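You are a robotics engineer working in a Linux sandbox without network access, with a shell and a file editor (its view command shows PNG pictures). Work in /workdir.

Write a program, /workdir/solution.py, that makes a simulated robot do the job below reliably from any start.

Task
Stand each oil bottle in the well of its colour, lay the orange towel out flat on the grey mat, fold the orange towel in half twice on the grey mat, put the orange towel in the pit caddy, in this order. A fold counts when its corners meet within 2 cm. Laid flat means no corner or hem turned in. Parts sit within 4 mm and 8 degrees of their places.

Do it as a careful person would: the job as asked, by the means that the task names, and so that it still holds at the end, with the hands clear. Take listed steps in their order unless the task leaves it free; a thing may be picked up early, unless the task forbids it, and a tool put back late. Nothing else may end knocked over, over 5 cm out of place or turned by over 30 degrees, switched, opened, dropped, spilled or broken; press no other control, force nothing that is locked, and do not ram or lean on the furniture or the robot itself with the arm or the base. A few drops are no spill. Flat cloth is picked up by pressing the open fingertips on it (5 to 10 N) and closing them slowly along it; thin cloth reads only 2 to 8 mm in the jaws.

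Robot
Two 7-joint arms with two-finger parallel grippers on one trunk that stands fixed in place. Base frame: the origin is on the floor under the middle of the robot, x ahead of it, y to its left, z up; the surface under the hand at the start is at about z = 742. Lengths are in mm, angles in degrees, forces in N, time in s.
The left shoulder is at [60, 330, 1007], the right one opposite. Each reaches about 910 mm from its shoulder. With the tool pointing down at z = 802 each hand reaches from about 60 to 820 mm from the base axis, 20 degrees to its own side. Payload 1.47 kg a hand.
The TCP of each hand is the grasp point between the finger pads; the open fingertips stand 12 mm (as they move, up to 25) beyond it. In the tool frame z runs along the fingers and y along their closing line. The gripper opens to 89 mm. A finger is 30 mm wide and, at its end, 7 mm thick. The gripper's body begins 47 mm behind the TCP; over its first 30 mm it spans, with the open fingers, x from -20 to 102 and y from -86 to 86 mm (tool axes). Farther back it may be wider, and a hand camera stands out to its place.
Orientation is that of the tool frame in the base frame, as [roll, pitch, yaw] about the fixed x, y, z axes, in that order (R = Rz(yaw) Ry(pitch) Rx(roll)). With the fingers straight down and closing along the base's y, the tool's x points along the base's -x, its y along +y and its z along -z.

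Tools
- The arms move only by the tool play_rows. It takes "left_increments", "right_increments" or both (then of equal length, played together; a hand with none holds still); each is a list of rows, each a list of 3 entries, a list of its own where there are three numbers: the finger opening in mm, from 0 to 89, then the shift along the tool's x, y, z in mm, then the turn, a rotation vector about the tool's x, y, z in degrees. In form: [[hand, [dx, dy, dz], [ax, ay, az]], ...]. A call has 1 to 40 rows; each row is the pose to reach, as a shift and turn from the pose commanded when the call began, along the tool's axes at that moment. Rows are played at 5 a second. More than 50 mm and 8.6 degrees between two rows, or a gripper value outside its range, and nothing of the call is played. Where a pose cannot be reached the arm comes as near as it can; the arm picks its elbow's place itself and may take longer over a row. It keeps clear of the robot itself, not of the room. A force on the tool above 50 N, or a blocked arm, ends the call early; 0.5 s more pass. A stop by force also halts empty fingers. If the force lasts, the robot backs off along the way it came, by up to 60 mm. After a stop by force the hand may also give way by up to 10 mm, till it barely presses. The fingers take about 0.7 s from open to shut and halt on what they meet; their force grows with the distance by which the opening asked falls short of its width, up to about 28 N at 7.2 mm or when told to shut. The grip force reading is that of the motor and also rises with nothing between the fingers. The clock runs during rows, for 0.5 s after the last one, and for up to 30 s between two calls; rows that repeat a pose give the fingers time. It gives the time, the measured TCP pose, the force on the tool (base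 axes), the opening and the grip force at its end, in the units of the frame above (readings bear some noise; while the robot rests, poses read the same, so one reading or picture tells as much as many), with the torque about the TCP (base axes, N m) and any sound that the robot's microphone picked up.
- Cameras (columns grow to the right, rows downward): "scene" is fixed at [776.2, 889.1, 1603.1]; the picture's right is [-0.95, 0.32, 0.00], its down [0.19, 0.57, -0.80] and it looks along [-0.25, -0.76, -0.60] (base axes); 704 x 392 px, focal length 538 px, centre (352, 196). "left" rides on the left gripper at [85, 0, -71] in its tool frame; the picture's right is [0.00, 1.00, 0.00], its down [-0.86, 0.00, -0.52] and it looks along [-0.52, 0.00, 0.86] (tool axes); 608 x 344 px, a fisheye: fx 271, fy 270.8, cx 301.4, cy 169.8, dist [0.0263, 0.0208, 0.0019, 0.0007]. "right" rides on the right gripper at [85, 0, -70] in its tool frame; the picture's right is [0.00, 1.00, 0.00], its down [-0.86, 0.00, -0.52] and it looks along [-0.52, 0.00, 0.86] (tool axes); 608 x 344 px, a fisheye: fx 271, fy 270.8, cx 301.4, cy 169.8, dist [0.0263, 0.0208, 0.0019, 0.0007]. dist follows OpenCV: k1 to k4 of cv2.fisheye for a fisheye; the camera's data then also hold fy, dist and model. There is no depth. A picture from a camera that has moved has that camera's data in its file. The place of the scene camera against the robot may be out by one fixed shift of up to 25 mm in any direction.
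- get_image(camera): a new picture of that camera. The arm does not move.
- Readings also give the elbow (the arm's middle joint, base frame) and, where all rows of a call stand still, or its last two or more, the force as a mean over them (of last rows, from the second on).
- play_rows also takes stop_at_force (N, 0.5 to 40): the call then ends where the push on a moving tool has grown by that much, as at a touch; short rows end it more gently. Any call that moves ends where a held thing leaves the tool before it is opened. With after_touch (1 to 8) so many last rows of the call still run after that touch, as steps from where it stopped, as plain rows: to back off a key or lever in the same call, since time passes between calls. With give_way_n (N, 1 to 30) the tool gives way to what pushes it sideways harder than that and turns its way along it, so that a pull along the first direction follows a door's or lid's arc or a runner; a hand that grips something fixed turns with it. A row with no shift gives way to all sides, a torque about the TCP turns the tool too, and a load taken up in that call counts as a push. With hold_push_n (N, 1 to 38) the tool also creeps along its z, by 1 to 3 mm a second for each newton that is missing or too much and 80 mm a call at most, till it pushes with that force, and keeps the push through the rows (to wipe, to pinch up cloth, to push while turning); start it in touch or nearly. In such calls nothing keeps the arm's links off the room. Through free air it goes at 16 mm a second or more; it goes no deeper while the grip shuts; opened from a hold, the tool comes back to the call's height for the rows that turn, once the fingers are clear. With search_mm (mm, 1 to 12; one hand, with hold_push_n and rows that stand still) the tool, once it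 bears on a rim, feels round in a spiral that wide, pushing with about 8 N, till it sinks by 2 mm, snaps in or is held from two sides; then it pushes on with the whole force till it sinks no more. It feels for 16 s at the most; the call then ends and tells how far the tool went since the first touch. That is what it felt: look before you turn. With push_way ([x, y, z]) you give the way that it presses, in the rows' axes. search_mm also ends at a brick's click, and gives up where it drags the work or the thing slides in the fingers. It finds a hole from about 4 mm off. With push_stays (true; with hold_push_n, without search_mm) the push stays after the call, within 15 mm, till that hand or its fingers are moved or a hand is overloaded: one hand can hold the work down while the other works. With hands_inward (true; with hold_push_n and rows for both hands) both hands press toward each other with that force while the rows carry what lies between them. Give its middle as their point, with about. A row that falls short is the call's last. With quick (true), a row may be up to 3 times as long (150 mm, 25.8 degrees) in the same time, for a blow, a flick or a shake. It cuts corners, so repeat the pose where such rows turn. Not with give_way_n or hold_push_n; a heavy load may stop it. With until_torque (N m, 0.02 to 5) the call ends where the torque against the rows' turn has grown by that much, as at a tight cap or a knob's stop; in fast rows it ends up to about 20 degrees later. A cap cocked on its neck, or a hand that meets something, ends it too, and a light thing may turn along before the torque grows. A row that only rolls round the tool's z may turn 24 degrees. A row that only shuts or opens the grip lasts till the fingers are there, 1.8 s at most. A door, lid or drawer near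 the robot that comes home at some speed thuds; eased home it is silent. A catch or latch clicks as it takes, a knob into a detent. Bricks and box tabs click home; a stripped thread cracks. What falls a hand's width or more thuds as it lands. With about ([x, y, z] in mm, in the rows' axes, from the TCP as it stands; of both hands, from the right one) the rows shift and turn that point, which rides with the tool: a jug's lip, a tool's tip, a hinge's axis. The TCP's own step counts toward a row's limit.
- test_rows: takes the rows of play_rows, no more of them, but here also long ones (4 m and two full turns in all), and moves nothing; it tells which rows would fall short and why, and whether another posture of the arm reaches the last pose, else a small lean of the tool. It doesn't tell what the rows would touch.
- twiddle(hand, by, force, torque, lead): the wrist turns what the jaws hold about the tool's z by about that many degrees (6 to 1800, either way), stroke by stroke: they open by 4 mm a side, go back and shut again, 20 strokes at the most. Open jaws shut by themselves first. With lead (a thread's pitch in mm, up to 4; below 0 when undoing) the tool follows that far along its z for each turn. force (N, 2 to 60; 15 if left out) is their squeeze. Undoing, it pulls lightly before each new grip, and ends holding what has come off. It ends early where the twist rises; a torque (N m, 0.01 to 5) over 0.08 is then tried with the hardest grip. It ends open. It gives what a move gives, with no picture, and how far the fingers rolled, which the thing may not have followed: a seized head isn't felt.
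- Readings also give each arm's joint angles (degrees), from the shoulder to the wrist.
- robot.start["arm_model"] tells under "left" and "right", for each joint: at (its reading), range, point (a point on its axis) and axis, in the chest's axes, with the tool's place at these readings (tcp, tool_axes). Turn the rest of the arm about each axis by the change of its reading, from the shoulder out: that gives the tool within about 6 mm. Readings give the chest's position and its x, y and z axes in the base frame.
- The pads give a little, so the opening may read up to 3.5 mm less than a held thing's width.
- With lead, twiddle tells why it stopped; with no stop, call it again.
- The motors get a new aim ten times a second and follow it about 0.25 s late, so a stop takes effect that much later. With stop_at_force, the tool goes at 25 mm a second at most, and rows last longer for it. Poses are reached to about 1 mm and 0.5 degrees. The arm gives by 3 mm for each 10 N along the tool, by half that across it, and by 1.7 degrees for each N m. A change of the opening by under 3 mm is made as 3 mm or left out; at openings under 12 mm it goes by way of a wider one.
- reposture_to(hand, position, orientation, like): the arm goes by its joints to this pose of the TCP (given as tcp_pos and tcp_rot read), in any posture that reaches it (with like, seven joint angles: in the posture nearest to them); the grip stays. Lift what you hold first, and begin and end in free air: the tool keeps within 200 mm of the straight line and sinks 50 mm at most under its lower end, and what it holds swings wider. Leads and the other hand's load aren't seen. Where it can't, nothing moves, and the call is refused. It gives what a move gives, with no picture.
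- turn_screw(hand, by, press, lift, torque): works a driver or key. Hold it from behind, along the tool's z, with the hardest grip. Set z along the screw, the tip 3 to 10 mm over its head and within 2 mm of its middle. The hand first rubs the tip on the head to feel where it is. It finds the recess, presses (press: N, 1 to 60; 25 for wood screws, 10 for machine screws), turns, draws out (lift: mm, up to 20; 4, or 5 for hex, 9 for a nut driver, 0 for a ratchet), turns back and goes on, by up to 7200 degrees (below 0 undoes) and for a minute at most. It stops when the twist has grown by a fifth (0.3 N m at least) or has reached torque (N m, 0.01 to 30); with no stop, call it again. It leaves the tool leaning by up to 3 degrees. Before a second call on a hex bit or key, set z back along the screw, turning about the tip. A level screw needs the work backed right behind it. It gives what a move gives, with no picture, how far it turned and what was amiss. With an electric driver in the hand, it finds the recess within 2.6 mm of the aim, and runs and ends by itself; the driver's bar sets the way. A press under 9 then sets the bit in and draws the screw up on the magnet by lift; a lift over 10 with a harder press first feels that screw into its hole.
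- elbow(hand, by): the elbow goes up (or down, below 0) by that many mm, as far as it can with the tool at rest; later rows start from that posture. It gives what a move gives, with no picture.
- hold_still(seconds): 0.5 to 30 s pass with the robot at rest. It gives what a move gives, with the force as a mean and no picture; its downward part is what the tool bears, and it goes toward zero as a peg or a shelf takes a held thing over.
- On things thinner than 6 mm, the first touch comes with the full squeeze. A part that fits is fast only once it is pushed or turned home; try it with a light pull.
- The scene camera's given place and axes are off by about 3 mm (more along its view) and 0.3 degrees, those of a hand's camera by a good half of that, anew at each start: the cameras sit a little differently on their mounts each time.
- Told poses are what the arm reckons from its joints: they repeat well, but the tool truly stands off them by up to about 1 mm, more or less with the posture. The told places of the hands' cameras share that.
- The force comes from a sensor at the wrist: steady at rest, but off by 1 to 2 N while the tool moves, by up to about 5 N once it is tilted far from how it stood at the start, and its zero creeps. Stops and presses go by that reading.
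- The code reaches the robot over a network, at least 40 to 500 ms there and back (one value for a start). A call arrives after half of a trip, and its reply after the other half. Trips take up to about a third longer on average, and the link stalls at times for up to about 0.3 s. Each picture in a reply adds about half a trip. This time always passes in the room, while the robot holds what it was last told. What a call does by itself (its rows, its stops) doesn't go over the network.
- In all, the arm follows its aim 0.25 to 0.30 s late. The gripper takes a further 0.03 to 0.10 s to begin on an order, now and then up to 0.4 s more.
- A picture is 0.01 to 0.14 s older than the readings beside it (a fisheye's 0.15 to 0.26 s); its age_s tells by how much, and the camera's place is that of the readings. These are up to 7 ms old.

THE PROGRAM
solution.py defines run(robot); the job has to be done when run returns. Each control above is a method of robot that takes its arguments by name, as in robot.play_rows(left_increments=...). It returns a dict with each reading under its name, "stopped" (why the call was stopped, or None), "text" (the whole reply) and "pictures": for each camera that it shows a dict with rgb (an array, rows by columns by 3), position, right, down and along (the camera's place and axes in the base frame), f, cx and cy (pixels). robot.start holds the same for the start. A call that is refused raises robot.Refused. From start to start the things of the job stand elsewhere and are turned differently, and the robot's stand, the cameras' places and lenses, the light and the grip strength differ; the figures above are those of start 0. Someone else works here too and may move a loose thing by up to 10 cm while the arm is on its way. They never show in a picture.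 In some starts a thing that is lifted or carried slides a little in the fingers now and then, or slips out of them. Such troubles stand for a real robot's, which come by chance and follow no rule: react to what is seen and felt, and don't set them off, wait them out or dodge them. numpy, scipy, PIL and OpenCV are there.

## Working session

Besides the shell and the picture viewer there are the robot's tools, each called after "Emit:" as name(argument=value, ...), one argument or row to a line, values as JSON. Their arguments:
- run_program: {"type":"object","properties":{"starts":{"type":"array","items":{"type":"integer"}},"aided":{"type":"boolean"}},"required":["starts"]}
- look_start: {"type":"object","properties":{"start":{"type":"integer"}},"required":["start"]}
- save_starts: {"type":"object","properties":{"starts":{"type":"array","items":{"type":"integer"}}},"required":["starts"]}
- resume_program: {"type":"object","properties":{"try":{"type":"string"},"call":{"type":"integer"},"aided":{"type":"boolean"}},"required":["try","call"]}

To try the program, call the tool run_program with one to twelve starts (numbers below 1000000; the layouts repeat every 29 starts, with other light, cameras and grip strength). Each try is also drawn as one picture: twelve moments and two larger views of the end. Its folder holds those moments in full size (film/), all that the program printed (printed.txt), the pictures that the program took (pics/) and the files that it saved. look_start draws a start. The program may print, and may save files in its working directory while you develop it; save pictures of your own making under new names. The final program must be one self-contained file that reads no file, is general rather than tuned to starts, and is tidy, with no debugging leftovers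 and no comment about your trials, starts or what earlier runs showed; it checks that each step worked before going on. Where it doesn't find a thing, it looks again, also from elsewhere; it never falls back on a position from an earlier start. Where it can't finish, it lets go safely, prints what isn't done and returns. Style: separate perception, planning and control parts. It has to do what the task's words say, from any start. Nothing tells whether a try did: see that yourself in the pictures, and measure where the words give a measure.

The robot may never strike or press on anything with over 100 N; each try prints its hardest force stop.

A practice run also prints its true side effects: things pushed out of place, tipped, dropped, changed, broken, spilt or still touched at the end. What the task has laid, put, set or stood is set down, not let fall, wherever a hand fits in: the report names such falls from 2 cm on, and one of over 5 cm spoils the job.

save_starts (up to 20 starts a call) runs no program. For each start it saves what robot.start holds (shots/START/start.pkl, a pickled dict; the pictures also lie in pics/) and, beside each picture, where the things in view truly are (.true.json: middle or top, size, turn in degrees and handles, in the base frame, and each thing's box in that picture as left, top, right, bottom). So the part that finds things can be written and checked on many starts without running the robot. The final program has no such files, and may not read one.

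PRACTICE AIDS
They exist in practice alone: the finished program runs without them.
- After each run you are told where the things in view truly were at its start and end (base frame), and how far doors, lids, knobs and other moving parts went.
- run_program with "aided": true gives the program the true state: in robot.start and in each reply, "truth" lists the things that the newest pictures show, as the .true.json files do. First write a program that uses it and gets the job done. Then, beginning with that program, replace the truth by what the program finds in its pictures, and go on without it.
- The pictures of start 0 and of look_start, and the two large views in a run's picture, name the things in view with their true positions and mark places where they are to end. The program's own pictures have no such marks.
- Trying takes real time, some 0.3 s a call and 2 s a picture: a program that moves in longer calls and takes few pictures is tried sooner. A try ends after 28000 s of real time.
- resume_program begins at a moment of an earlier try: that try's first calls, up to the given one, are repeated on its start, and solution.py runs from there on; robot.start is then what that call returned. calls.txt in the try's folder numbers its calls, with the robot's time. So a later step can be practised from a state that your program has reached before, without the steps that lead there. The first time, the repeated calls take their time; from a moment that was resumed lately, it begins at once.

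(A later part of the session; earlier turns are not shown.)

```bash
cd /workdir; cat src/b_see2.py src/c_plan.py
```

```text
# ------------------------------------------------------------------------ mat and towel

class Mat(namedtuple("Mat", "middle out")):
    """`out` runs along the mat's sides, away from the robot."""

    @property
    def left(self):
        return left_of(self.out)

    def place(self, depth, side):
        """The place `depth` behind the mat's front edge and `side` to the left of its middle."""
        return self.middle + (depth - MAT_SIZE[0] / 2) * self.out + side * self.left

    def depth(self, xy):
        return (xy - self.middle) @ self.out + MAT_SIZE[0] / 2

    def side(self, xy):
        return (xy - self.middle) @ self.left

    def margin(self, points):
        """How far the outermost of some points lies inside the mat."""
        offsets = np.abs((np.asarray(points) - self.middle) @ np.transpose([self.out, self.left]))
        return float((MAT_SIZE / 2 - offsets).min())


def find_mat(picture, middle):
    """The rectangle of the mat's size that is grey inside its edge and wood outside it."""
    plan = Plan(picture, middle, 600.0, TABLE, 3.0)
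    red, _, blue = cv2.split(plan.rgb)
    warmth = np.clip(((red - blue) / (red + blue + 0.02) - 0.06) / 0.06, -1, 1) * plan.seen
    grid = np.dstack(np.mgrid[-122:123, -122:123] * plan.step)
    best, mat = 0.3, None
    for angle in range(-44, 45, 2):
        axes = np.transpose([way(angle), way(angle + 90)])
        beyond = (np.abs(grid @ axes) - MAT_SIZE / 2).max(2)
        outside, inside = (beyond > 0) & (beyond < 15), (beyond < 0) & (beyond > -15)
        kernel = np.float32(outside / outside.sum() - inside / inside.sum()) / 2
        fit = cv2.filter2D(np.float32(warmth), -1, kernel, borderType=cv2.BORDER_CONSTANT)
        if fit.max() > best:
            best = fit.max()
            mat = Mat(plan.place(*np.unravel_index(fit.argmax(), fit.shape)), way(angle))
    return mat


Tip = namedtuple("Tip", "xy inward angle to_stripe index")
Edge = namedtuple("Edge", "length bulge stripe_off stripe_slant")
Edge.__doc__ = """A piece of the outline: how far it strays from its chord, how far from its middle
the stripe runs into it, and by how many degrees the stripe is out of square there."""


class Box(namedtuple("Box", "middle out depth width")):
    def place(self, depth, side):
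        """The place so far behind the middle and to the left of it."""
        return self.middle + depth * self.out + side * left_of(self.out)

    @property
    def corners(self):
        return np.array([self.place(a * self.depth / 2, b * self.width / 2)
                         for a, b in ((-1, 1), (-1, -1), (1, -1), (1, 1))])


def fit_line(points):
    """A point on the line through points, and its direction."""
    return points.mean(0), np.linalg.svd(points - points.mean(0), full_matrices=False)[2][0]


def crossing(a, b):
    return a[0] + a[1] * (left_of(b[1]) @ (b[0] - a[0])) / (left_of(b[1]) @ a[1])


class Cloth:
    """The towel's outline, counterclockwise with a point every PITCH mm."""

    PITCH = 2.0

    def __init__(self, plan, mask, white):
        contour = max(cv2.findContours(mask, cv2.RETR_EXTERNAL, cv2.CHAIN_APPROX_NONE)[0], key=len)
        points = plan.origin + plan.step * contour[:, 0, ::-1]
        points = np.mean([np.roll(points, k, 0) for k in range(-2, 3)], axis=0)
        if cv2.contourArea(np.float32(points), True) < 0:
            points = points[::-1]
        run = np.cumsum(np.linalg.norm(points - np.roll(points, 1, 0), axis=1))
        marks = np.arange(run[0], run[-1], self.PITCH)
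        self.outline = np.transpose([np.interp(marks, run, column) for column in points.T])
        self.area = cv2.contourArea(np.float32(self.outline))
        self.spread = self.area / (TOWEL_LENGTH * TOWEL_WIDTH)
        self.middle = plan.xy[mask > 0].mean(0)
        tangent = np.roll(self.outline, -3, 0) - np.roll(self.outline, 3, 0)
        normal = tangent[:, ::-1] * [-1, 1] / np.linalg.norm(tangent, axis=1)[:, None].clip(1e-6)
        self.stripe = plan.xy[cv2.erode(np.uint8(white), plan.disc(3.0)) > 0]
        self.whole = plan.at(plan.seen, self.outline - 5.0 * normal).min() > 0.5

    def run(self, first, last):
        """Indices of the outline from one index to another."""
        count = len(self.outline)
        return (first + np.arange((last - first) % count + 1)) % count

    def tips(self):
        """The corners of the outline, in their order along it."""
        ahead = np.roll(self.outline, -11, 0) - self.outline
        behind = np.roll(self.outline, 11, 0) - self.outline
        angles = np.degrees(np.arctan2(behind[:, 1], behind[:, 0])
                            - np.arctan2(ahead[:, 1], ahead[:, 0])) % 360
        least = np.min([np.roll(angles, k) for k in range(-9, 10)], axis=0)
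        return [Tip(self.outline[i], unit(unit(ahead[i]) + unit(behind[i])), angles[i],
                    np.linalg.norm(self.stripe - self.outline[i], axis=1).min(initial=200.0), i)
                for i in np.flatnonzero((angles == least) & (angles < 145))]

    def edge(self, first, second):
        """Describes the outline between two tips, taken the shorter way round."""
        points = self.outline[min(self.run(first.index, second.index),
                                  self.run(second.index, first.index), key=len)]
        along, length = unit(second.xy - first.xy), norm(second.xy - first.xy)
        bulge = np.abs((points - first.xy) @ left_of(along)).max()
        gaps = np.linalg.norm(self.stripe[:, None] - points[::3], axis=2).min(1, initial=99.0)
        if not (gaps < 8.0).any():
            return Edge(length, bulge, None, None)
        end = np.median(self.stripe[gaps < 8.0], axis=0)
        near = self.stripe[np.linalg.norm(self.stripe - end, axis=1) < 70.0]
        slant = np.degrees(np.arcsin(min(abs(unit(near.mean(0) - end) @ along), 1.0)))
        return Edge(length, bulge, (end - first.xy) @ along - length / 2, slant)

    def lengthwise(self, a, b):
        """How nearly (0 to 1) the stripe runs along the line between two places; 0 if it hardly shows."""
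        if len(self.stripe) < 300:
            return 0.0
        middle, along = fit_line(self.stripe)
        spreads = ((self.stripe - middle) @ np.transpose([along, left_of(along)])).std(0)
        return float(along @ unit(a - b)) ** 2 if spreads[0] > max(30.0, 2.2 * spreads[1]) else 0.0

    def is_flat(self):
        """Whether the outline has the towel's full size and four square corners."""
        box = self.box(way(0.0))
        tips = np.array([tip.xy for tip in self.tips() if tip.angle < 120.0] or [self.middle])
        gaps = np.linalg.norm(tips[:, None] - box.corners, axis=2).min(0)
        return (self.spread > 0.965 and gaps.max() < 24.0 and max(box.depth, box.width) > TOWEL_LENGTH
                and min(box.depth, box.width) > TOWEL_WIDTH - 7.0)

    def corners(self, box):
        """Where the lines along the four sides meet: near left, near right, far right, far left."""
        ends, lines = box.corners, []
        for start, end in zip(ends, np.roll(ends, -1, 0)):
            along, across = ((self.outline - start) @ axis for axis in (unit(end - start), left_of(unit(end - start))))
            lines.append(fit_line(self.outline[(np.abs(along / norm(end - start) - 0.5) < 0.36) & (np.abs(across) < 40.0)]))
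        return np.array([crossing(lines[k - 1], lines[k]) for k in range(4)])

    def stack(self, out):
        """Where the packet's outermost layers end at its far left corner, and the direction of its long sides."""
        box = self.box(out)
        near_left, _, far_right, far_left = self.corners(box)
        out = unit(unit(far_left - near_left) + left_of(unit(far_right - far_left)) + box.out)
        axes = np.array([out, left_of(out)])
        near = self.outline[np.linalg.norm(self.outline - far_left, axis=1) < 50.0]
        return ((near @ axes.T).max(0) - MARGIN) @ axes, out

    def reach(self, xy, direction):
        """How far the outline lies from a place inside it."""
        along, beside = ((self.outline - xy) @ axis for axis in (direction, left_of(direction)))
        return float(np.median(along[(along > 0.0) & (np.abs(beside) < 20.0)]))

    def box(self, out):
        """The least rectangle round the outline; its `out` is the side nearest to that given."""
        angle = cv2.minAreaRect(np.float32(self.outline))[2]
        out = max((way(angle + 90 * k) for k in range(4)), key=lambda side: side @ out)
        axes = np.array([out, left_of(out)])
        low, high = np.percentile(self.outline @ axes.T, [2, 98], axis=0)
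        return Box((low + high) / 2 @ axes, out, *(high - low))


def find_towel(picture, middle, z=TABLE + 4.0):
    """The largest orange patch, with the white stripe that runs through it."""
    plan = Plan(picture, middle, 480.0, z, 1.25)
    red, green, _ = cv2.split(plan.rgb)
    tint = cv2.GaussianBlur((red - green) / (red + green + 0.04), (0, 0), 0.8)
    vivid = (tint > 0.175) & (plan.saturation > 0.55) & plan.seen
    core = np.uint8(vivid & (np.abs(plan.hue - 23.0) < 9.0))
    core = cv2.morphologyEx(core, cv2.MORPH_OPEN, plan.disc(4.0))
    count, labels = cv2.connectedComponents(cv2.dilate(core, plan.disc(22.0)))
    areas = np.bincount(labels[core > 0], minlength=count) * plan.step ** 2
    reds = np.bincount(labels[vivid & (np.abs(wrap(plan.hue)) < 8.0)], minlength=count)
    areas[reds * plan.step ** 2 > 0.15 * areas] = 0.0        # the tape gun's roll has a red hub
    if areas.max() < 9000.0:
        return None
    near = labels == areas.argmax()
    core = near & (core > 0)
    orange = near & (tint > 0.62 * np.median(tint[core])) & (plan.hue > 8.0) & (plan.hue < 40.0)
    orange = cv2.morphologyEx(np.uint8(orange & plan.seen), cv2.MORPH_OPEN, plan.disc(2.5))
    between = cv2.morphologyEx(orange, cv2.MORPH_CLOSE, plan.disc(45.0)) > 0
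    level = cv2.blur(green * core, (91, 91)) / cv2.blur(np.float32(core), (91, 91)).clip(1e-3)
    pale = plan.saturation < 0.3
    beside = np.uint8(pale & (green > 1.6 * level)) & cv2.dilate(orange, plan.disc(34.0))
    white = (between & pale & (green > 1.25 * level)) | (cv2.morphologyEx(beside, cv2.MORPH_OPEN, plan.disc(2.5)) > 0)
    mask = cv2.morphologyEx(orange | np.uint8(white), cv2.MORPH_CLOSE, plan.disc(4.0))
    return Cloth(plan, mask, white)


# ======================================================================================
# Planning
# ======================================================================================

def bearing(hand, xy):
    """Heading from a hand's shoulder to a place."""
    return heading(np.asarray(xy)[:2] - SHOULDER[hand][:2])


def roll(hand, pose):
    """About the angle of the wrist's last joint; 0 with the camera away from the shoulder."""
    return wrap(pose.yaw - bearing(hand, pose.pos))


def wrist_of(hand, pose):
    """The way from the shoulder to the wrist, and the tool's z."""
    axis = rotation(pose).apply([0.0, 0.0, 1.0])
    return pose.pos - WRIST_TO_TCP * axis - SHOULDER[hand], axis


def stretch(hand, pose):
    """How far the arm has to reach for a pose."""
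    wrist, axis = wrist_of(hand, pose)
    return float(np.hypot(wrist @ axis, norm(np.cross(wrist, axis)) - WRIST_OFFSET))


def strain(hand, pose):
    """By how much the wrist is too far from the shoulder or too near to it."""
    return max(stretch(hand, pose) - EASY_STRETCH, ELBOW_ROOM - norm(wrist_of(hand, pose)[0][:2]), 0.0)


def easiest(hand, poses):
    """The first of some poses that doesn't strain the arm, or else the one that does so least."""
    strained = []
    for pose in poses:
        if not strain(hand, pose):
            return pose
        strained.append(pose)
    return min(strained, key=lambda pose: strain(hand, pose))


def within_reach(hand, pose):
    """Brings the fingertips to a pose's place, swung out or in just as far as the arm needs."""
    outward = way(bearing(hand, pose.pos))
    return easiest(hand, (by_fingertip(pose._replace(lean=pose.lean + extra * outward))
                          for extra in sorted(range(-36, 61, 3), key=abs)))


def drawn_in(hand, pose, limit=FULL_STRETCH):
    """The pose, moved toward the shoulder just as far as the arm needs."""
    inward = -way(bearing(hand, pose.pos))
    while stretch(hand, pose) > limit:
        pose = shifted(pose, 3.0 * inward)
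    return pose


def view_pose(hand, xy, height, yaw=None):
    """Puts the hand's camera over a place on the table, or as nearly over it as it gets."""
    outward = bearing(hand, xy)
    yaw = outward if yaw is None else yaw

    def tilted(extra):
        pose = pose_at(xy, TABLE, yaw, OPEN, CLEAR_VIEW * way(yaw) + extra * way(outward))
        ray = rotation(pose).apply([*way(CLEAR_VIEW) @ [[0.0, 0.0, 1.0], [-1.0, 0.0, 0.0]]])
        return pose._replace(pos=pose.pos + ray * height / ray[2] - rotation(pose).apply(CAMERA_IN_TOOL))

    return drawn_in(hand, easiest(hand, map(tilted, sorted(range(-20, 50, 2), key=abs))), EASY_STRETCH)


def rest_pose(hand):
    return pose_at((520.0, 400.0) if hand == "left" else (400.0, -450.0), 1080.0, 0.0, OPEN)


def blend(hand, a, b, share):
    """The pose part of the way from a to b; the wrist never rolls through its far side."""
    turn = roll(hand, b) - roll(hand, a) + wrap(bearing(hand, b.pos) - bearing(hand, a.pos))
    return Pose(a.pos + (b.pos - a.pos) * share, a.yaw + turn * share,
                a.lean + (b.lean - a.lean) * share, a.grip + (b.grip - a.grip) * share)


def rows_needed(hand, a, b, step):
    turn = blend(hand, a, b, 1.0).yaw - a.yaw
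    slant = np.radians(max(norm(a.lean), norm(b.lean)))
    angle = np.hypot(turn, norm(b.lean - a.lean)) * (1 + 0.35 * slant)
    return int(np.ceil(max(norm(b.pos - a.pos) / step, angle / 7.8, 1.0)))


# ------------------------------------------------------------------------------ bottles

Grip = namedtuple("Grip", "depth height width opening release turns pitches")
Grip.__doc__ = """Where a bottle is held: how far beyond the TCP and how high over its foot; its width there;
the openings for taking and leaving it; and the yaws against the row and the pitches that fit at a well."""
BY_BODY = Grip(0.0, 66.0, 26.0, 46.0, 42.0, (0.0, 180.0), range(0, 21, 5))
BY_CAP = Grip(17.0, 80.0, 18.0, 38.0, 26.0, (90.0, -90.0), range(15, 41, 5))
OVER_BOTTLES = BOTTLE_HEIGHT + 8.0      # lift that takes a held bottle over the others


class BottleGrasp(namedtuple("BottleGrasp", "grip pitch pick_yaw place_yaw")):
    def pose(self, xy, yaw, lift, opening):
        """The pose of the left hand round an upright bottle that is `lift` above the caddy's floor."""
        z = FLOOR + self.grip.height + lift + (0.1 * self.pitch if self.grip is BY_BODY else 0.0)
        pose = pose_at(xy, z, yaw, opening, self.pitch * way(yaw))
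        return pose._replace(pos=pose.pos - rotation(pose).apply([0.0, 0.0, self.grip.depth]))


def finger_room(xy, yaw, opening, others):
    """The clearance between open fingers round a bottle and other upright bottles."""
    offsets = np.abs((np.reshape(others, (-1, 2)) - xy) @ np.transpose([way(yaw), left_of(way(yaw))]))
    beyond = (offsets - [15.0, opening / 2 + 12.0]).clip(0)
    return np.linalg.norm(beyond, axis=1).min(initial=99.0) - BOTTLE_RADIUS


def plan_bottle(caddy, bottle, colour, others):
    """The most upright way to carry a bottle to its well.

    Fingers round its body have to close across the row, to pass the bottles beside it. Where the
    arm doesn't reach the row in that way, they hold the cap and close along the row.
    """
    well, options = caddy.well(colour), []
    for grip in (BY_BODY, BY_CAP):
        for pitch, turn, skew, aside in product(grip.pitches, grip.turns, (0, -10, 10), (0, -30, 30, -60, 60, 90)):
            yaw = heading(caddy.row) + turn + skew
            grasp = BottleGrasp(grip, pitch, (bearing("left", bottle) if pitch else yaw) + aside, yaw)
            poses = grasp.pose(bottle, grasp.pick_yaw, OVER_BOTTLES, 0.0), grasp.pose(well, yaw, OVER_BOTTLES, 0.0)
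            need, wrist = max(stretch("left", pose) for pose in poses), max(abs(roll("left", pose)) for pose in poses)
            cost = (pitch + 0.7 * abs(skew) + 0.05 * (wrist + abs(aside)) + 0.5 * max(wrist - 110.0, 0.0)
                    + 0.2 * max(need - EASY_STRETCH, 0.0) + 5.0 * max(need - FULL_STRETCH, 0.0) + 15.0 * (grip is BY_CAP)
                    + 4.0 * max(3.0 - finger_room(bottle, grasp.pick_yaw, grip.opening, others), 0.0))
            options.append((cost, grasp))
    return min(options, key=lambda entry: entry[0])[1]
```

```bash
cd /workdir; cat src/c_plan2.py src/c_plan3.py
```

```text
# ---------------------------------------------------------------------------- clearances

Room = namedtuple("Room", "caddy mat")


def balls(hand, pose):
    """Centres and radii of balls that cover a hand, its wrist and its forearm."""
    finger = pose.grip / 2 + 2.0
    shape = np.array([[0, -finger, 5, 16], [0, finger, 5, 16], [0, -finger - 6, -28, 20],
                      [0, finger + 6, -28, 20], [0, -62, -66, 25], [0, 62, -66, 25],
                      [0, 0, -72, 32], [45, 0, -72, 27], [82, 0, -72, 26], [0, 0, -135, 50],
                      [0, 0, -190, 50], [0, 0, -WRIST_TO_TCP, 60]], float)
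    centres = pose.pos + rotation(pose).apply(shape[:, :3])
    back = [*-way(bearing(hand, centres[-1])), 0.35]
    forearm = centres[-1] + np.outer([76, 150, 225, 300], back)
    return np.vstack([centres, forearm]), np.append(shape[:, 3], [62.0] * 4)


def gap_between(poses):
    """The clearance between the two arms."""
    (a, a_radii), (b, b_radii) = (balls(hand, poses[hand]) for hand in HANDS)
    return float((np.linalg.norm(a[:, None] - b, axis=2) - a_radii[:, None] - b_radii).min())


def gap_to_room(caddy, hand, pose):
    """The clearance from an arm to the caddy and its bottles, and from all but the fingers to the table."""
    centres, radii = balls(hand, pose)
    offsets = (centres[:, :2] - caddy.middle) @ np.transpose([caddy.inward, caddy.row])
    to_walls = np.abs(offsets - [WELLS_TO_MIDDLE, 0.0]) - np.array(CADDY_SIZE) / 2
    to_bottles = np.abs(offsets) - [BOTTLE_RADIUS, 2 * WELL_PITCH + BOTTLE_RADIUS]
    gaps = [np.linalg.norm(np.column_stack([level, centres[:, 2] - top]).clip(0), axis=1) - radii
            for level, top in ((to_walls, RIM + 4.0), (to_bottles, FLOOR + BOTTLE_HEIGHT))]
    return float(min(np.min(gaps), (centres[:, 2] - radii)[4:].min() - TABLE))


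def least_gap(start, legs):
    """The least clearance between the arms on their way through poses."""
    poses, gaps = dict(start), []
    for leg in legs:
        gaps += [gap_between({h: blend(h, poses[h], leg.get(h, poses[h]), share) for h in HANDS})
                 for share in np.linspace(0.125, 1.0, 8)]
        poses.update(leg)
    return min(gaps)


def plan_travel(now, goals):
    """Legs that take the hands to their goals through free air without meeting each other."""
    ends = {**now, **goals}
    singly = [[{hand: goals[hand]} for hand in order if hand in goals] for order in (HANDS, HANDS[::-1])]
    aside = [[{a: rest_pose(a)}, {b: ends[b]}] + ([{a: goals[a]}] if a in goals else [])
             for a, b in (HANDS, HANDS[::-1]) if b in goals]
    apart = [[{hand: rest_pose(hand) for hand in HANDS}, goals]]
    options = [[goals]] + singly + aside + apart
    wanted = min(40.0, gap_between(now) - 1.0, gap_between(ends) - 1.0 if len(goals) == 2 else 40.0)
    return max(options, key=lambda legs: min(least_gap(now, legs), wanted))


def awkwardness(room, hand, pose):
    """The cost of a pose; over 10 where the arm can't take it or would come near something.

    The farther the robot stands from the table, the less room its elbows have behind it.
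    """
    too_near = max(225.0, -room.mat.depth(np.zeros(2)) - 60.0) - norm(wrist_of(hand, pose)[0][:2])
    return (norm(pose.lean) / 25.0 + (abs(roll(hand, pose)) / 150.0) ** 4
            + max(abs(roll(hand, pose)) - 145.0, 0.0) + max(too_near, 0.0) + max(too_near / 60.0 + 1.0, 0.0)
            + max(stretch(hand, pose) - FULL_STRETCH, 0.0)
            + 2.0 * max(12.0 - gap_to_room(room.caddy, hand, pose), 0.0)
            + 2.0 * max(RIGHT_LIMIT + 16.0 - room.mat.side(balls(hand, pose)[0][:2, :2]).min(), 0.0))


# --------------------------------------------------------------------- spreading the towel

class Pinch(namedtuple("Pinch", "pose slide")):
    """The open hand on the cloth, and the way that it slides while it shuts."""

    def shut(self, pressed):
        """Poses that shut the hand, given the one in which its open fingers press on the cloth."""
        return [shifted(pressed, self.slide)._replace(grip=0.0)]


class EdgePinch(namedtuple("EdgePinch", "pose inward grip")):
    """The inner finger stands still on the cloth while the outer one sweeps the edge up against it,
    to the opening `grip`. The hand leans further meanwhile, which keeps the outer finger on the mat."""

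    def shut(self, pressed):
        def half_gap(tilt, gap):
            level, upward = gap / 2 * way(tilt)
            return np.array([*(level * self.inward), upward])

        tilt = pressed.lean @ self.inward
        inner, lean = fingertip(pressed) + half_gap(tilt, pressed.grip), pressed.lean + SCOOP * self.inward
        return [by_fingertip(Pose(inner - half_gap(tilt + SCOOP, gap), pressed.yaw, lean, grip))
                for gap, grip in ((pressed.grip / 2, pressed.grip / 2), (9.0, self.grip))]


Hold = namedtuple("Hold", "places span stale")
Hold.__doc__ = "Where the hands let go, how far apart, and for how many rounds the towel has opened no more."


class Pair(namedtuple("Pair", "yaws span out slant")):
    """Two hands whose fingertips hold the towel `span` apart, across the heading `out`.

    `yaws` gives the yaw of each against that heading; they lean toward each other by `slant`.
    """

    def at(self, middle, z):
        left = left_of(way(self.out))
        return {hand: within_reach(hand, pose_at(middle + side * self.span / 2 * left, z,
                                                 self.out + self.yaws[hand], 0.0, -side * self.slant * left))
                for hand, side in zip(HANDS, (1.0, -1.0))}


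def pair_of(poses, slant=0.0):
    across = (fingertip(poses["left"]) - fingertip(poses["right"]))[:2]
    out = heading(across) - 90.0
    return Pair({hand: wrap(pose.yaw - out) for hand, pose in poses.items()}, norm(across), out, slant)


def middle_of(poses):
    return np.mean([fingertip(pose)[:2] for pose in poses.values()], axis=0)


def pinch_at(hand, xy, yaw, opening, slide=(0.0, 0.0), pitch=0.0):
    """A pinch with both fingertips on the table: for reach, it may only tip about its closing line."""
    outward = np.sign(way(yaw) @ way(bearing(hand, xy)))
    for extra in range(0, 31, 2):
        tilt = np.clip(pitch + outward * extra, -30.0, 30.0)
        pose = by_fingertip(pose_at(xy + np.clip(0.6 * tilt, -7.0, 7.0) * way(yaw), TABLE, yaw,
                                    opening, tilt * way(yaw)))
        if stretch(hand, pose) < EASY_STRETCH:
            break
    return Pinch(pose, np.array(slide, float))


def approach(pinches):
    """The poses from which the hands come down on the cloth."""
    return {hand: drawn_in(hand, shifted(pinch.pose, z=150.0)) for hand, pinch in pinches.items()}


def clear_side(room, front, length, width):
    """How far to the left of the mat's middle the towel can lie, clear of the caddy."""
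    wells = np.array([room.caddy.well(colour) for colour in room.caddy.order])
    for side in np.arange(200.0 - width / 2, width / 2 - 240.0, -5.0):
        hem = np.linspace(*(room.mat.place(front + depth, side + width / 2) for depth in (0.0, length)), 20)
        if (min(room.caddy.distance(xy) for xy in hem) > 30.0
                and np.linalg.norm(hem[:14, None] - wells, axis=2).min() > 90.0):
            break
    return float(side)


def plan_lift(mat, poses, slant):
    """Legs that lift the towel with both hands and bring it over the front of the mat."""
    middle, front = middle_of(poses), mat.place(110.0, 0.0)
    raised = {hand: drawn_in(hand, shifted(pose, z=170.0)._replace(grip=0.0)) for hand, pose in poses.items()}
    square = pair_of(poses, slant)._replace(out=heading(mat.out))
    return [raised, square.at((middle + front) / 2, CARRY), square.at(front, CARRY)]


def can_lift(mat, pinches, slant):
    """Whether both hands can pinch, lift and lay without meeting or winding a wrist round."""
    poses = {hand: pinch.pose for hand, pinch in pinches.items()}
    if gap_between(poses) < 18.0:
        return False
    legs = [poses] + plan_lift(mat, poses, slant)
    legs.append(pair_of(legs[-1], slant).at(mat.place(300.0, -40.0), TABLE + 30.0))
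    rolls = np.array([[roll(hand, leg[hand]) for hand in HANDS] for leg in legs])
    return (np.abs(rolls).max() < 148.0 and np.abs(np.diff(rolls, axis=0)).max() < 150.0
            and least_gap(approach(pinches), legs) > 18.0)


def straddles(room, hand, tip, inset):
    """Ways in which a hand can take a tip of the towel between its fingers, with their costs."""
    xy, opening = tip.xy + inset * tip.inward, 38.0 + inset
    for _ in range(12):
        fingers = xy + np.outer([-0.5, 0.5], opening * left_of(tip.inward))
        if room.mat.depth(fingers).min() < -12.0 or room.mat.side(fingers).min() < RIGHT_LIMIT + 20.0:
            xy, opening = xy + 3.0 * tip.inward, min(opening + 5.0, 86.0)
    moved = norm(xy - tip.xy) - inset
    options = [(abs(skew) / 50.0, pinch_at(hand, xy, heading(tip.inward) + turn + skew, opening, pitch=pitch))
               for turn, skew, pitch in product((0.0, 180.0), (0.0, 30.0, -30.0), (0.0, 20.0, -20.0))]
    return [(cost + moved / 20.0 + awkwardness(room, hand, pinch.pose), pinch) for cost, pinch in options]


def hem_pinches(room, hand, tip, along):
    """Ways in which a hand can gather a square corner along one of its hems, with their costs."""
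    inward = left_of(along) * np.sign(left_of(along) @ tip.inward)
    xy = tip.xy + 11.0 * inward + 19.0 * along
    if not (85.0 < tip.angle < 118.0 and 0.5 < along @ tip.inward < 0.87 and room.mat.depth(tip.xy) > -12.0):
        return []
    options = [pinch_at(hand, xy, heading(inward) + turn, 42.0, 16.0 * along, pitch)
               for turn, pitch in product((0.0, 180.0), (0.0, 13.0, -13.0, 24.0, -24.0))]
    return [(awkwardness(room, hand, pinch.pose), pinch) for pinch in options]


def doubt(tip):
    """True corners are mostly sharp, and the stripe runs far from them."""
    return max(tip.angle - 108.0, 0.0) / 8.0 + 2.0 * np.clip((60.0 - tip.to_stripe) / 30.0, 0.0, 1.0)


def promise(edge, lengthwise):
    """What holding an edge by its ends is worth: a short hem most, part of a long hem least."""
    straight = np.clip((0.25 - edge.bulge / edge.length) / 0.15, 0.0, 1.0)
    worth = (1.5 * straight * (edge.length < 395.0) - max(220.0 - edge.length, 0.0) / 30.0
             + min(edge.length, 300.0) / 200.0 - 2.0 * lengthwise * (edge.length < 330.0))
    if edge.stripe_off is not None and edge.length < 290.0:
        worth += 3.0 * (np.clip((80.0 - abs(edge.stripe_off)) / 35.0, 0.0, 1.0) * (0.5 + 0.5 * straight)
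                        * np.clip((50.0 - edge.stripe_slant) / 20.0, 0.0, 1.0))
    return worth


def repetition(last, left, right):
    """The cost of taking the towel once more in the way that has just led nowhere."""
    if last is None:
        return 0.0
    again = sum(np.linalg.norm(last.places - tip.xy, axis=1).min() < 75.0 for tip in (left, right))
    return 5.0 * (last.span > WIDE_HOLD and norm(left.xy - right.xy) > WIDE_HOLD) + 2.5 * last.stale * (again == 2)


def plan_tips(room, cloth, inset, last):
    """Pinches for both hands on the two most promising tips that they can take together."""
    tips, plans = cloth.tips(), []
    known = {(hand, tip.index): straddles(room, hand, tip, inset) for hand in HANDS for tip in tips}
    for left, right in permutations(tips, 2):
        across = left.xy - right.xy
        if norm(across) < 125.0 or unit(across) @ room.mat.left < -0.35:
            continue
        options = [[(cost + 0.8, pinch) for cost, pinch in known[hand, tip.index]]
                   + hem_pinches(room, hand, tip, along)
                   for hand, tip, along in (("left", left, -unit(across)), ("right", right, unit(across)))]
        base = (doubt(left) + doubt(right) + repetition(last, left, right)
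                - promise(cloth.edge(left, right), cloth.lengthwise(left.xy, right.xy)))
        base += 0.7 * (left_of(across) @ (left.inward + right.inward) > 0.0)
        plans += [(base + 0.4 * (cost + more), {"left": a, "right": b})
                  for (cost, a), (more, b) in product(*options) if max(cost, more) < 6.0]
    for cost, plan in sorted(plans, key=lambda entry: entry[0])[:3000]:
        if can_lift(room.mat, plan, TRAIL_SLANT):
            dbg('tips',[(r1(t.xy),round(t.angle)) for t in tips],round(cost,1))
            return plan
    return None


def plan_tip(room, cloth, inset):
    """A pinch for one hand on the likeliest corner."""
    options = [(doubt(tip) + cost + (hand == "left"), {hand: pinch}) for tip in cloth.tips() for hand in HANDS
               for cost, pinch in straddles(room, hand, tip, inset)]
    options += [(6.0 + awkwardness(room, hand, pinch.pose), {hand: pinch}) for hand in HANDS
                for pinch in (pinch_at(hand, cloth.middle, yaw, 60.0) for yaw in range(0, 360, 45))]
    return min(options, key=lambda entry: entry[0])[1]


def plan_hem(room, cloth):
    """Pinches on the corners of a short hem that lies flat and doesn't face away from the robot."""
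    for left, right in permutations(cloth.tips(), 2):
        edge, across = cloth.edge(left, right), unit(left.xy - right.xy)
        if (edge.stripe_off is None or not 222.0 < edge.length < 270.0 or edge.bulge > 12.0
                or abs(edge.stripe_off) > 28.0 or edge.stripe_slant > 8.0 or across @ room.mat.left < -0.3
                or left_of(across) @ left.inward > 0.0):
            continue
        options = hem_pinches(room, "left", left, -across), hem_pinches(room, "right", right, across)
        plans = [(cost + more, {"left": a, "right": b}) for (cost, a), (more, b) in product(*options)]
        for cost, plan in sorted(plans, key=lambda entry: entry[0]):
            if cost < 6.0 and can_lift(room.mat, plan, 0.0):
                return plan
    return None


def plan_trail(room, pair):
    """Legs that draw the hanging towel away from the robot, so that its free end trails.

    A wide hold is laid askew, which turns one of the short hems toward the robot.
    """
    mat, low, options = room.mat, TABLE + 25.0, []
    hang = min(TOWEL_LENGTH * TOWEL_WIDTH / (pair.span + 45.0), TOWEL_LENGTH) - 15.0
    skew = TRAIL_SKEW if pair.span > WIDE_HOLD else 0.0
    for less, depth, side in product((0.0, 30.0, 60.0), (310.0, 285.0, 260.0), range(30, -101, -15)):
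        laying = pair._replace(span=min(pair.span, 370.0) - less * (skew > 0.0), out=heading(mat.out) + skew)
        poses = laying.at(mat.place(depth, side), low)
        left, right = (fingertip(poses[hand])[:2] for hand in HANDS)
        faults = [-215.0 - mat.side(right), 55.0 - room.caddy.distance(left), norm(poses["left"].lean) - 42.0,
                  18.0 - gap_between(poses)]
        faults += [10.0 - gap_to_room(room.caddy, hand, pose._replace(grip=60.0)) for hand, pose in poses.items()]
        options.append((max(0.0, *faults), len(options), laying, depth, side))
        if not options[-1][0]:
            break
    fault, _, laying, depth, side = min(options)
    first, touch = 15.0 + laying.span / 2 * np.sin(np.radians(skew)), TABLE + hang
    travel = depth - first
    half = max(touch - 0.4 * travel, low + 0.45 * (touch - low))
    stops = [(first - 25.0, CARRY), (first - 25.0, min(touch + 45.0, CARRY)), (first, touch + 10.0), (first + 0.55 * travel, half),
             (depth, max(half - 0.55 * travel, low + 10.0)), (depth, low + fault)]
    return [laying.at(mat.place(depth, side), z) for depth, z in stops]


def plan_lay(room, pair, length, width):
    """Legs that lay the towel flat toward the robot, and where its middle comes to lie."""
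    front = FRONT if length > width else FRONT - 20.0
    side = clear_side(room, front, length, width)
    stops = ((length + 13.0, CARRY - TABLE), (length + 13.0, length - 2.0), (length - 69.0, length - 95.0),
             (105.0, 93.0), (15.0, 19.0), (-10.0, 5.0))
    return ([pair.at(room.mat.place(front + depth, side), TABLE + z) for depth, z in stops],
            room.mat.place(front + length / 2, side))


def plan_draw(mat, hand, pose):
    """Legs in which one hand lifts the towel and draws it out along the front of the mat."""
    toward, middle = (-1.0, 45.0) if hand == "right" else (1.0, 50.0)
    stops = [(pose.pos[:2], max(pose.pos[2], TABLE + 200.0)), (mat.place(80.0, middle - 170.0 * toward), CARRY + 20.0),
             (mat.place(100.0, middle + 160.0 * toward), TABLE + 95.0), (mat.place(100.0, middle + 170.0 * toward), TABLE + 25.0)]
    wrist = np.clip(roll(hand, pose), -120.0, 120.0)
    return [{hand: within_reach(hand, pose_at(xy, z, bearing(hand, xy) + wrist, 0.0))} for xy, z in stops]


# ----------------------------------------------------------------------- folding the towel

def lies_ready(room, cloth):
    """Whether the flat towel lies lengthwise on the mat, where the hands can fold it."""
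    box = cloth.box(room.mat.out)
    return (box.depth > box.width and box.out @ room.mat.out > 0.97 and room.mat.margin(cloth.outline) > 3.0
            and plan_halving(room, cloth) is not None)


def plan_halving(room, cloth):
    """Pinches that raise a ridge across the middle of the flat towel."""
    box = cloth.box(room.mat.out)
    corners = cloth.corners(box)
    middle, across = corners.mean(0) + P['ridge1'] * box.out, unit(3.0 * unit(corners[3] - corners[2]) + left_of(box.out))
    options = []
    for hand, side in zip(HANDS, (1.0, -1.0)):
        xy = middle + side * ((cloth.reach(middle, side * across) - 22.0) * across + P['skew1'] * box.out)
        pinches = (pinch_at(hand, xy, heading(across) + turn, 44.0) for turn in (0.0, 180.0))
        options.append([(awkwardness(room, hand, pinch.pose), pinch) for pinch in pinches])
    plans = [(cost + more, {"left": a, "right": b}) for (cost, a), (more, b) in product(*options)
             if max(cost, more) < 6.0 and gap_between({"left": a.pose, "right": b.pose}) > 18.0]
    return min(plans, key=lambda entry: entry[0])[1] if plans else None


def plan_doubling(room, poses):
    """Legs that lift the ridge till both halves hang, and legs that lay them down together.

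    In the bend of the second fold the inner layer gains on the outer one. The left hand leans
    as the halves touch down; that shifts the upper half to the left, and so shares out that gain.
    """
    mat, pair, (far, side) = room.mat, pair_of(poses), packet_place(room)
    legs = []
    for depth, z, share in ((200.0, 198.0, 1.0), (160.0, 153.0, 1.0), (100.0, 98.0, 0.7), (20.0, 25.0, 0.2), (0.0, 8.0, 0.0)):
        legs.append({hand: within_reach(hand, pose_at(
            mat.place(far - PACKET[0] + 15.0 + depth, side + sign * pair.span / 2), TABLE + z,
            heading(mat.out) + pair.yaws[hand], 0.0, share * lean * mat.out))
            for hand, sign, lean in (("left", 1.0, P['lean1']), ("right", -1.0, 0.0))})
    return [pair.at(middle_of(poses), TABLE + 208.0), legs[0]], legs[1:]


def edge_pinch(xy, inward, bite, grip, turn, tilt, tip=0.0):
    """A pinch on all layers of an edge, with one finger beside it and one `bite` inside it.
    The hand leans inward by `tilt`, and along the edge by `tip`."""
    opening, lean = bite + BESIDE, tilt * inward + tip * left_of(inward)
    pose = pose_at(xy + (bite - opening / 2) * inward, TABLE, heading(inward) + turn, opening, lean)
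    return EdgePinch(by_fingertip(pose), inward, grip)


def plan_turnover(corners):
    """The right hand's pinch on the doubled towel's right edge, and the legs that roll that edge
    over till its far corner lies on the left one.

    The hand stays low and leans far: the curved cloth is stiff enough to carry its corners.
    """
    near_left, near_right, far_right, far_left = corners
    out, bite = unit(far_right - near_right), P['bite2']
    over = left_of(out)
    start = far_right + MARGIN * over - PACKET[0] / 2 * out
    skew = 0.66 * (far_left - far_right) @ out + P['skew2']
    end = ((near_left + far_left) / 2 - start) @ over + 0.23 * skew + P['end2'] - bite
    P['e_'], P['s_'] = float(end + bite), float(skew)
    pinch = edge_pinch(start, over, bite, 0.0, -90.0, 8.0)
    stops = ((bite + 4.0, 22.0, 10.0), (bite + 8.0, 40.0, 45.0), (bite + 30.0, 52.0, 62.0), (bite + 70.0, 58.0, 62.0),
             (end - 70.0, 54.0, 58.0), (end - 20.0, 44.0, 48.0), (end, 32.0, 42.0))
    return pinch, [{"right": by_fingertip(pose_at(start + along * (over + skew / end * out), TABLE + z,
                                                  pinch.pose.yaw, pinch.grip, -lean * over))} for along, z, lean in stops]


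def plan_release(pose, opening):
    """Poses in which a leaning hand raises its upper finger and draws the lower one from under an edge."""
    aside = -unit(pose.lean)
    closing = rotation(pose).apply([0.0, 1.0, 0.0])
    opened = pose._replace(pos=pose.pos + (opening / 2 - 6.0) * np.sign(closing[2]) * closing, grip=opening)
    return [opened, shifted(opened, 40.0 * aside, 14.0)]


def corner_pinch(room, corner, out):
    """The left hand's pinch on the packet's far edge, next to the place where the four corners meet."""
    pinches = (edge_pinch(corner - P['aside3'] * left_of(out), -out, P['bite3'], P['grip3'], turn, P['tilt3'], tip)
               for turn, tip in product((90.0, -90.0), (0.0, 4.0, 8.0)))
    turn = heading(room.caddy.inward) - heading(out)

    def cost(pinch):
        stowed = pose_at(room.caddy.tray + 50.0 * room.caddy.inward, TABLE, pinch.pose.yaw + turn, 0.0)
        poses = [pinch.pose] + pinch.shut(shifted(pinch.pose, z=6.0))
        return (max(awkwardness(room, "left", pose) for pose in poses) + abs(pinch.pose.lean @ left_of(out)) / 4.0
                + max(abs(roll("left", stowed)) - 135.0, 0.0) / 10.0)

    return min(((cost(pinch), pinch) for pinch in pinches), key=lambda entry: entry[0])


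def packet_place(room):
    """Depth and side of a place for the doubled towel's far edge at which the hands have room to
    fold it again and to pick it up."""
    mat = room.mat

    def cost(place):
        far, side = place
        pinch, legs = plan_turnover(Box(mat.place(far - PACKET[0] / 2, side), mat.out, PACKET[0], TOWEL_WIDTH + 6.0).corners)
        folding = [pinch.pose] + [leg["right"] for leg in legs[-3:]] + plan_release(legs[-1]["right"], 30.0)
        folding += [pose_at(mat.place(far - PACKET[0] + 15.0, side - 105.0), TABLE + 30.0, 0.0, 0.0)]
        taking = corner_pinch(room, mat.place(far + 6.0, side + TOWEL_WIDTH / 2 + 15.0), mat.out)[0]
        return (max(awkwardness(room, "right", pose) for pose in folding) + taking
                + abs(side - 40.0) / 100.0 + abs(FRONT + PACKET[0] - far) / 100.0)

    sides = np.arange(clear_side(room, FRONT, PACKET[0] + 30.0, TOWEL_WIDTH + 20.0), -96.0, -10.0)
    return min(product(PACKET[0] + FRONT + np.array([0.0, -22.0, 22.0]), sides), key=cost)


# ----------------------------------------------------------------------- stowing the towel

def over_packet(grip, out, turn, stops):
    """Legs of the left hand, which holds the packet near a corner, between that corner's place and the packet's middle."""
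    return [{"left": within_reach("left", pose_at(grip - back * way(heading(out) + P['diag3']), TABLE + z,
                                                  heading(-out) + turn, P['grip3'], -lean * out))} for back, z, lean in stops]


def plan_raising(grip, out, turn):
    """Legs that peel the packet off the mat, till it hangs higher than the bottles."""
    return over_packet(grip, out, turn, ((10.0, 70.0, P['tilt3'] + SCOOP), (50.0, 135.0, 14.0), (110.0, 240.0, 0.0), (110.0, 335.0, 0.0)))


def plan_lowering(grip, out, turn):
    """Legs that lay the hanging packet down, with the hand ending just over a place."""
    return over_packet(grip, out, turn, ((110.0, 335.0, 0.0), (125.0, 202.0, 0.0), (122.0, 177.0, 0.0), (88.0, 120.0, 0.0),
                                         (45.0, 72.0, 0.0), (12.0, 36.0, 0.0), (0.0, 24.0, 0.0)))


def plan_fetch(caddy, cloth):
    """A pinch for the left hand on a towel that lies in the tray, clear of the walls and the bottles."""
    axes = np.array([caddy.inward, left_of(caddy.inward)])
    inside = cloth.outline + 45.0 * np.array([unit(cloth.middle - xy) for xy in cloth.outline])
    offsets = (inside - caddy.tray) @ axes.T
    best = offsets[np.linalg.norm(offsets - [60.0, 30.0], axis=1).argmin()]
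    xy = caddy.tray + np.clip(best, [-10.0, -45.0], [70.0, 45.0]) @ axes
    pinches = (pinch_at("left", xy, heading(caddy.inward) + turn, 36.0) for turn in (0.0, 90.0, -90.0, 180.0))
    return {"left": min(pinches, key=lambda pinch: abs(roll("left", pinch.pose)))}
```

```bash
cd /workdir; cat src/d_ctl.py src/e_bottles.py
```

```text
# ======================================================================================
# Control
# ======================================================================================

class Arms:
    """Plays poses on the robot and keeps its latest readings."""

    def __init__(self, robot):
        self.robot = robot
        self.reading = robot.start
        self.mat = None
        self.grip = {hand: 0.0 if robot.start[hand + "_grasp_force"] > 10 else self.width(hand)
                     for hand in HANDS}

    def turn(self, hand):
        return Rotation.from_euler("xyz", self.reading[hand + "_tcp_rot"], degrees=True)

    def pose(self, hand):
        return pose_from(self.reading[hand + "_tcp_pos"], self.turn(hand), self.grip[hand])

    def width(self, hand):
        return float(self.reading[hand + "_gripper_width"])

    def force(self, hand):
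        return np.array(self.reading[hand + "_force"], float)

    def play(self, rows, **options):
        """One call: `rows` holds, for each row, the poses by hand. True if it ran to its end."""
        for hand in rows[0]:
            back, start = self.turn(hand).inv(), self.pose(hand).pos
            options[hand + "_increments"] = [
                [float(np.clip(row[hand].grip, 0.0, OPEN)),
                 back.apply(row[hand].pos - start).tolist(),
                 (back * rotation(row[hand])).as_rotvec(degrees=True).tolist()] for row in rows]
        self.reading = self.robot.play_rows(**options)
        self.grip.update({hand: pose.grip for hand, pose in rows[-1].items()})
        return not self.reading["stopped"]

    def elbow_room(self):
        """How far the right elbow is from the wall beside the mat."""
        return self.mat.side(np.array(self.reading["right_elbow"][:2])) - WALL if self.mat else np.inf

    def rows_at_once(self, rows):
        """How many rows fit in one call. The right elbow moves no faster than its wrist, and is
        looked after before it can get to the wall."""
        if "right" not in rows[0]:
            return 40
        wrists = [wrist_of("right", pose)[0] for pose in [self.pose("right")] + [row["right"] for row in rows]]
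        path = np.cumsum(np.linalg.norm(np.diff(wrists, axis=0), axis=1))
        return int(np.clip((path < self.elbow_room()).sum(), 1, 40))

    def move(self, goals, step=45.0, least=1, rest=0, **options):
        """Takes hands through poses, in step with each other. True if nothing stopped them.

        `goals` gives a pose or a list of poses by hand, `step` the longest row, `least` the
        fewest rows from one pose to the next, and `rest` the rows of standing still at the end.
        """
        goals = {hand: [goal] if isinstance(goal, Pose) else list(goal)
                 for hand, goal in goals.items()}
        legs = [{hand: poses[min(i, len(poses) - 1)] for hand, poses in goals.items()}
                for i in range(max(map(len, goals.values())))]
        for _ in range(40):
            if "right" in goals and not options and self.elbow_room() < 80.0:
                self.reading = self.robot.elbow(hand="right", by=200.0)
            start, rows, leg_of_row = {hand: self.pose(hand) for hand in goals}, [], []
            for number, leg in enumerate(legs):
                count = max(least, *(rows_needed(h, start[h], leg[h], step) for h in leg))
                rows += [{h: blend(h, start[h], leg[h], k / count) for h in leg}
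                         for k in range(1, count + 1)]
                leg_of_row += [number] * count
                start = leg
            count = self.rows_at_once(rows)
            if len(rows) <= count:
                return self.play((rows + rows[-1:] * rest)[:40], **options)
            if not self.play(rows[:count], **options):
                break
            legs = legs[leg_of_row[count]:]
        return False

    def travel(self, goals, rest=0):
        """Takes hands to poses through free air, each keeping out of the other's way."""
        legs = plan_travel({hand: self.pose(hand) for hand in HANDS}, goals)
        for leg in legs:
            self.move(leg, rest=rest if leg is legs[-1] else 0)
        for hand, goal in goals.items():
            if goal.pos[2] > TABLE + 220.0:
                self.straighten(hand)

    def shift(self, hands, xy=(0.0, 0.0), z=0.0, **options):
        return self.move({hand: shifted(self.pose(hand), xy, z) for hand in hands}, **options)

    def set_grip(self, hands, grip, least=1, **options):
        return self.move({hand: self.pose(hand)._replace(grip=grip) for hand in hands},
                         least=least, **options)

    def wait(self, seconds):
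        self.reading = self.robot.hold_still(seconds=seconds)

    def unwind(self, hand, pose):
        """Goes to a pose by the joints, ending with the elbow up and the wrist unwound."""
        side = -1.0 if hand == "left" else 1.0
        like = [side * bearing(hand, pose.pos), 10, 0, 100, 0, 80, -side * roll(hand, pose)]
        try:
            self.reading = self.robot.reposture_to(
                hand=hand, position=pose.pos.tolist(), like=like,
                orientation=rotation(pose).as_euler("xyz", degrees=True).tolist())
        except self.robot.Refused:
            self.move({hand: pose})

    def straighten(self, hand):
        """Unwinds an arm, in free air, whose elbow has wandered aside or whose joints have turned over."""
        pose, joints = self.pose(hand), self.reading[hand + "_joint angles"]
        swung = joints[0] - (-1.0 if hand == "left" else 1.0) * heading(wrist_of(hand, pose)[0])
        if abs(wrap(swung)) > 10.0 or abs(joints[2]) > 20.0:
            self.unwind(hand, pose)

    def picture(self, hand):
        picture = dict(self.robot.get_image(camera=hand)["pictures"][hand])
        for key in ("position", "right", "down", "along"):
            picture[key] = np.array(picture[key], float)
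        picture["rgb"] = np.ascontiguousarray(picture["rgb"], np.uint8)
        picture["covered"] = gripper_mask(picture, self.pose(hand)._replace(grip=self.width(hand)))
        return picture

    def look(self, hand, pose):
        """Goes to a pose, lets the picture catch up, and takes it."""
        self.travel({hand: pose}, rest=2)
        return self.picture(hand)


# ======================================================================================
# The job
# ======================================================================================

class GiveUp(Exception):
    """A step can't be finished."""


class Bottles:
    """Finds the caddy and stands the bottles in its wells, with the left hand."""

    SWEEP = ((600.0, 120.0), (740.0, 60.0), (580.0, -80.0), (660.0, 290.0), (450.0, 120.0))

    def __init__(self, arms):
        self.arms = arms
        self.caddy = None
        self.standing = {}

    def read(self, picture, middle, held=None):
        """Updates the caddy and the bottles from a picture; also returns the rings in it."""
        rings = find_rings(picture, middle, 320.0)
        standing = find_standing(picture, middle, 320.0)
        standing.pop(held, None)
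        if self.caddy:
            caddy = refit_caddy(self.caddy, rings, standing)
        else:
            row = find_row(rings)
            caddy = row and read_caddy(picture, row)
        if caddy:
            self.caddy, self.standing = caddy, standing
        return bool(caddy), rings

    def survey(self, held=None, turn=0.0):
        """Looks for the caddy where it was, then all over the table, and then at it closely."""
        def view(xy, height, turn=0.0):
            pose = view_pose("left", xy, height, bearing("left", xy) + turn)
            pose = pose._replace(grip=self.arms.grip["left"] if held else OPEN)
            return self.read(self.arms.look("left", pose), xy, held)

        def closely(turn):
            return view(self.caddy.tray - 70.0 * self.caddy.inward, 300.0, turn)[0]

        if self.caddy and (closely(turn) or closely(turn + 50.0)):
            return
        for xy in self.SWEEP:
            found, rings = view(xy, 430.0)
            named = [ring.xy for ring in rings if ring.colour]
            for aside in (0.0, 50.0, -50.0):
                if not found and len(named) >= 2:
                    found = view(np.median(named, axis=0), 300.0, aside)[0]
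            if found and (closely(turn) or closely(turn + 50.0)):
                return
        raise GiveUp("the caddy was not found")

    def left_to_do(self):
        return [colour for colour in self.caddy.order if colour not in self.standing
                or norm(self.standing[colour] - self.caddy.well(colour)) > 6.0]

    def holds(self, grasp):
        return abs(self.arms.width("left") - grasp.grip.width + 0.5) < 5.0

    def lift(self, grasp):
        """How high the foot of a bottle is that the hand holds as planned."""
        return self.arms.pose("left").pos[2] - grasp.pose((0.0, 0.0), 0.0, 0.0, 0.0).pos[2]

    def pick(self, grasp, colour):
        """Takes an upright bottle; returns where its foot is in the tool's frame, or None."""
        arms, xy = self.arms, self.standing[colour]

        def over(lift, opening=grasp.grip.opening):
            return grasp.pose(xy, grasp.pick_yaw, lift, opening)

        picture = arms.look("left", drawn_in("left", over(OVER_BOTTLES)))
        seen = find_standing(picture, xy, 60.0).get(colour)
        if seen is None or norm(seen - xy) > 15.0:
            return None
        xy = self.standing[colour] = seen
        arms.move({"left": over(48.0)}, step=25.0)
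        if arms.move({"left": over(0.0)}, step=5.0, stop_at_force=5.0):
            arms.set_grip(["left"], 0.0, least=3)
            held = arms.pose("left").pos + arms.turn("left").apply([0.0, 0.0, grasp.grip.depth])
            foot = arms.turn("left").inv().apply([*held[:2], FLOOR] - arms.pose("left").pos)
            if self.holds(grasp) and arms.move({"left": over(OVER_BOTTLES, 0.0)}, step=25.0):
                return foot
        self.let_go(grasp)
        return None

    def let_go(self, grasp):
        self.arms.set_grip(["left"], grasp.grip.release, least=2)
        self.arms.shift(["left"], z=max(OVER_BOTTLES - self.lift(grasp), 0.0), step=25.0)

    def find_well(self, grasp, colour):
        """Carries a bottle to where it doesn't hide its well; returns the well's exact place."""
        for _ in range(2):
            well = self.caddy.well(colour)
            pose = grasp.pose(well - grasp.pitch * way(grasp.place_yaw), grasp.place_yaw, OVER_BOTTLES, 0.0)
            picture = self.arms.look("left", drawn_in("left", pose))
            if not self.holds(grasp):
                return None
            for ring in find_rings(picture, well, 60.0):
                if ring.colour in (colour, None) and norm(ring.xy - well) < 10.0:
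                    return ring.xy
            self.survey(held=colour)
        return self.caddy.well(colour)

    def line_up(self, grasp, colour, foot, well, offset):
        """Moves the held bottle, just over its well, to a small offset from the well's middle."""
        arms = self.arms
        for _ in range(2):
            place = arms.pose("left").pos + arms.turn("left").apply(foot)
            miss = miss_of_foot(arms.picture("left"), place, well, colour) if self.holds(grasp) else None
            if miss is None:
                return False
            if norm(miss + offset) > 0.5:
                arms.shift(["left"], miss + offset, rest=2)
            if norm(miss + offset) < 2.0:
                break
        return True

    def seat(self, grasp, colour, foot, well):
        """Lines the held bottle up with its well and lowers it in. True once it stands in it."""
        arms, axes = self.arms, np.array([way(grasp.place_yaw), way(grasp.place_yaw + 90.0)])
        seated = grasp.pose(well, grasp.place_yaw, 0.0, 0.0)
        arms.move({"left": [drawn_in("left", shifted(seated, z=OVER_BOTTLES)),
                            shifted(seated, z=RIM - FLOOR + 22.0)]}, step=25.0)
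        if not arms.move({"left": shifted(seated, z=RIM - FLOOR + 3.0)}, step=5.0, rest=2, stop_at_force=3.0):
            arms.shift(["left"], z=4.0, rest=2)
        for offset in ((0, 0), (0, 0), (-1, 0), (1, 0), (0, 1), (0, -1), (-2, 0), (2, 0)):
            if not self.line_up(grasp, colour, foot, well, 1.1 * (offset @ axes)):
                return False
            above = self.lift(grasp)
            if arms.shift(["left"], z=-12.0, step=1.5, stop_at_force=3.0):
                arms.shift(["left"], z=-4.0 - self.lift(grasp), step=4.0, stop_at_force=5.0)
            dbg('SEAT', colour, offset, round(self.lift(grasp), 1))
            if self.lift(grasp) < 12.0:
                return True
            arms.shift(["left"], z=above - self.lift(grasp), rest=2)
        return False

    def put_back(self, grasp, xy):
        arms = self.arms
        arms.shift(["left"], z=max(OVER_BOTTLES - self.lift(grasp), 0.0))
        arms.move({"left": [grasp.pose(xy, grasp.pick_yaw, lift, 0.0) for lift in (OVER_BOTTLES, 30.0)]}, step=25.0)
        arms.move({"left": grasp.pose(xy, grasp.pick_yaw, -5.0, 0.0)}, step=4.0, stop_at_force=4.0)

    def plan(self, colour):
        others = [xy for name, xy in self.standing.items() if name != colour]
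        return plan_bottle(self.caddy, self.standing[colour], colour, others)

    def stand(self, colour):
        """Takes one bottle to its well, or else puts it back. True if it went in."""
        grasp = self.plan(colour)
        dbg(colour, grasp)
        foot = self.pick(grasp, colour)
        if foot is None:
            dbg('NOPICK')
            return False
        home = np.array([self.caddy.row, self.caddy.inward]) @ (self.standing[colour] - self.caddy.middle)
        well = self.find_well(grasp, colour)
        done = well is not None and self.seat(grasp, colour, foot, well)
        if done:
            self.standing[colour] = well
        elif self.holds(grasp):
            dbg('PUTBACK')
            self.put_back(grasp, self.caddy.middle + home @ [self.caddy.row, self.caddy.inward])
        self.let_go(grasp)
        return done

    def stand_all(self):
        """Fills the wells in the order that leaves the camera a clear view of each."""
        for turn in (0.0, 0.0, 40.0, -40.0) * 3:
            self.survey(turn=turn)
            if not self.left_to_do():
                return
            colours = [colour for colour in self.left_to_do() if colour in self.standing]
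            dbg('survey', self.caddy, self.standing, self.left_to_do())
            if colours and way(self.plan(colours[0]).place_yaw) @ self.caddy.row < 0.0:
                colours.reverse()
            for colour in colours:
                if colour not in self.standing or not self.stand(colour):
                    break
        raise GiveUp("not every bottle could be stood in its well")
```

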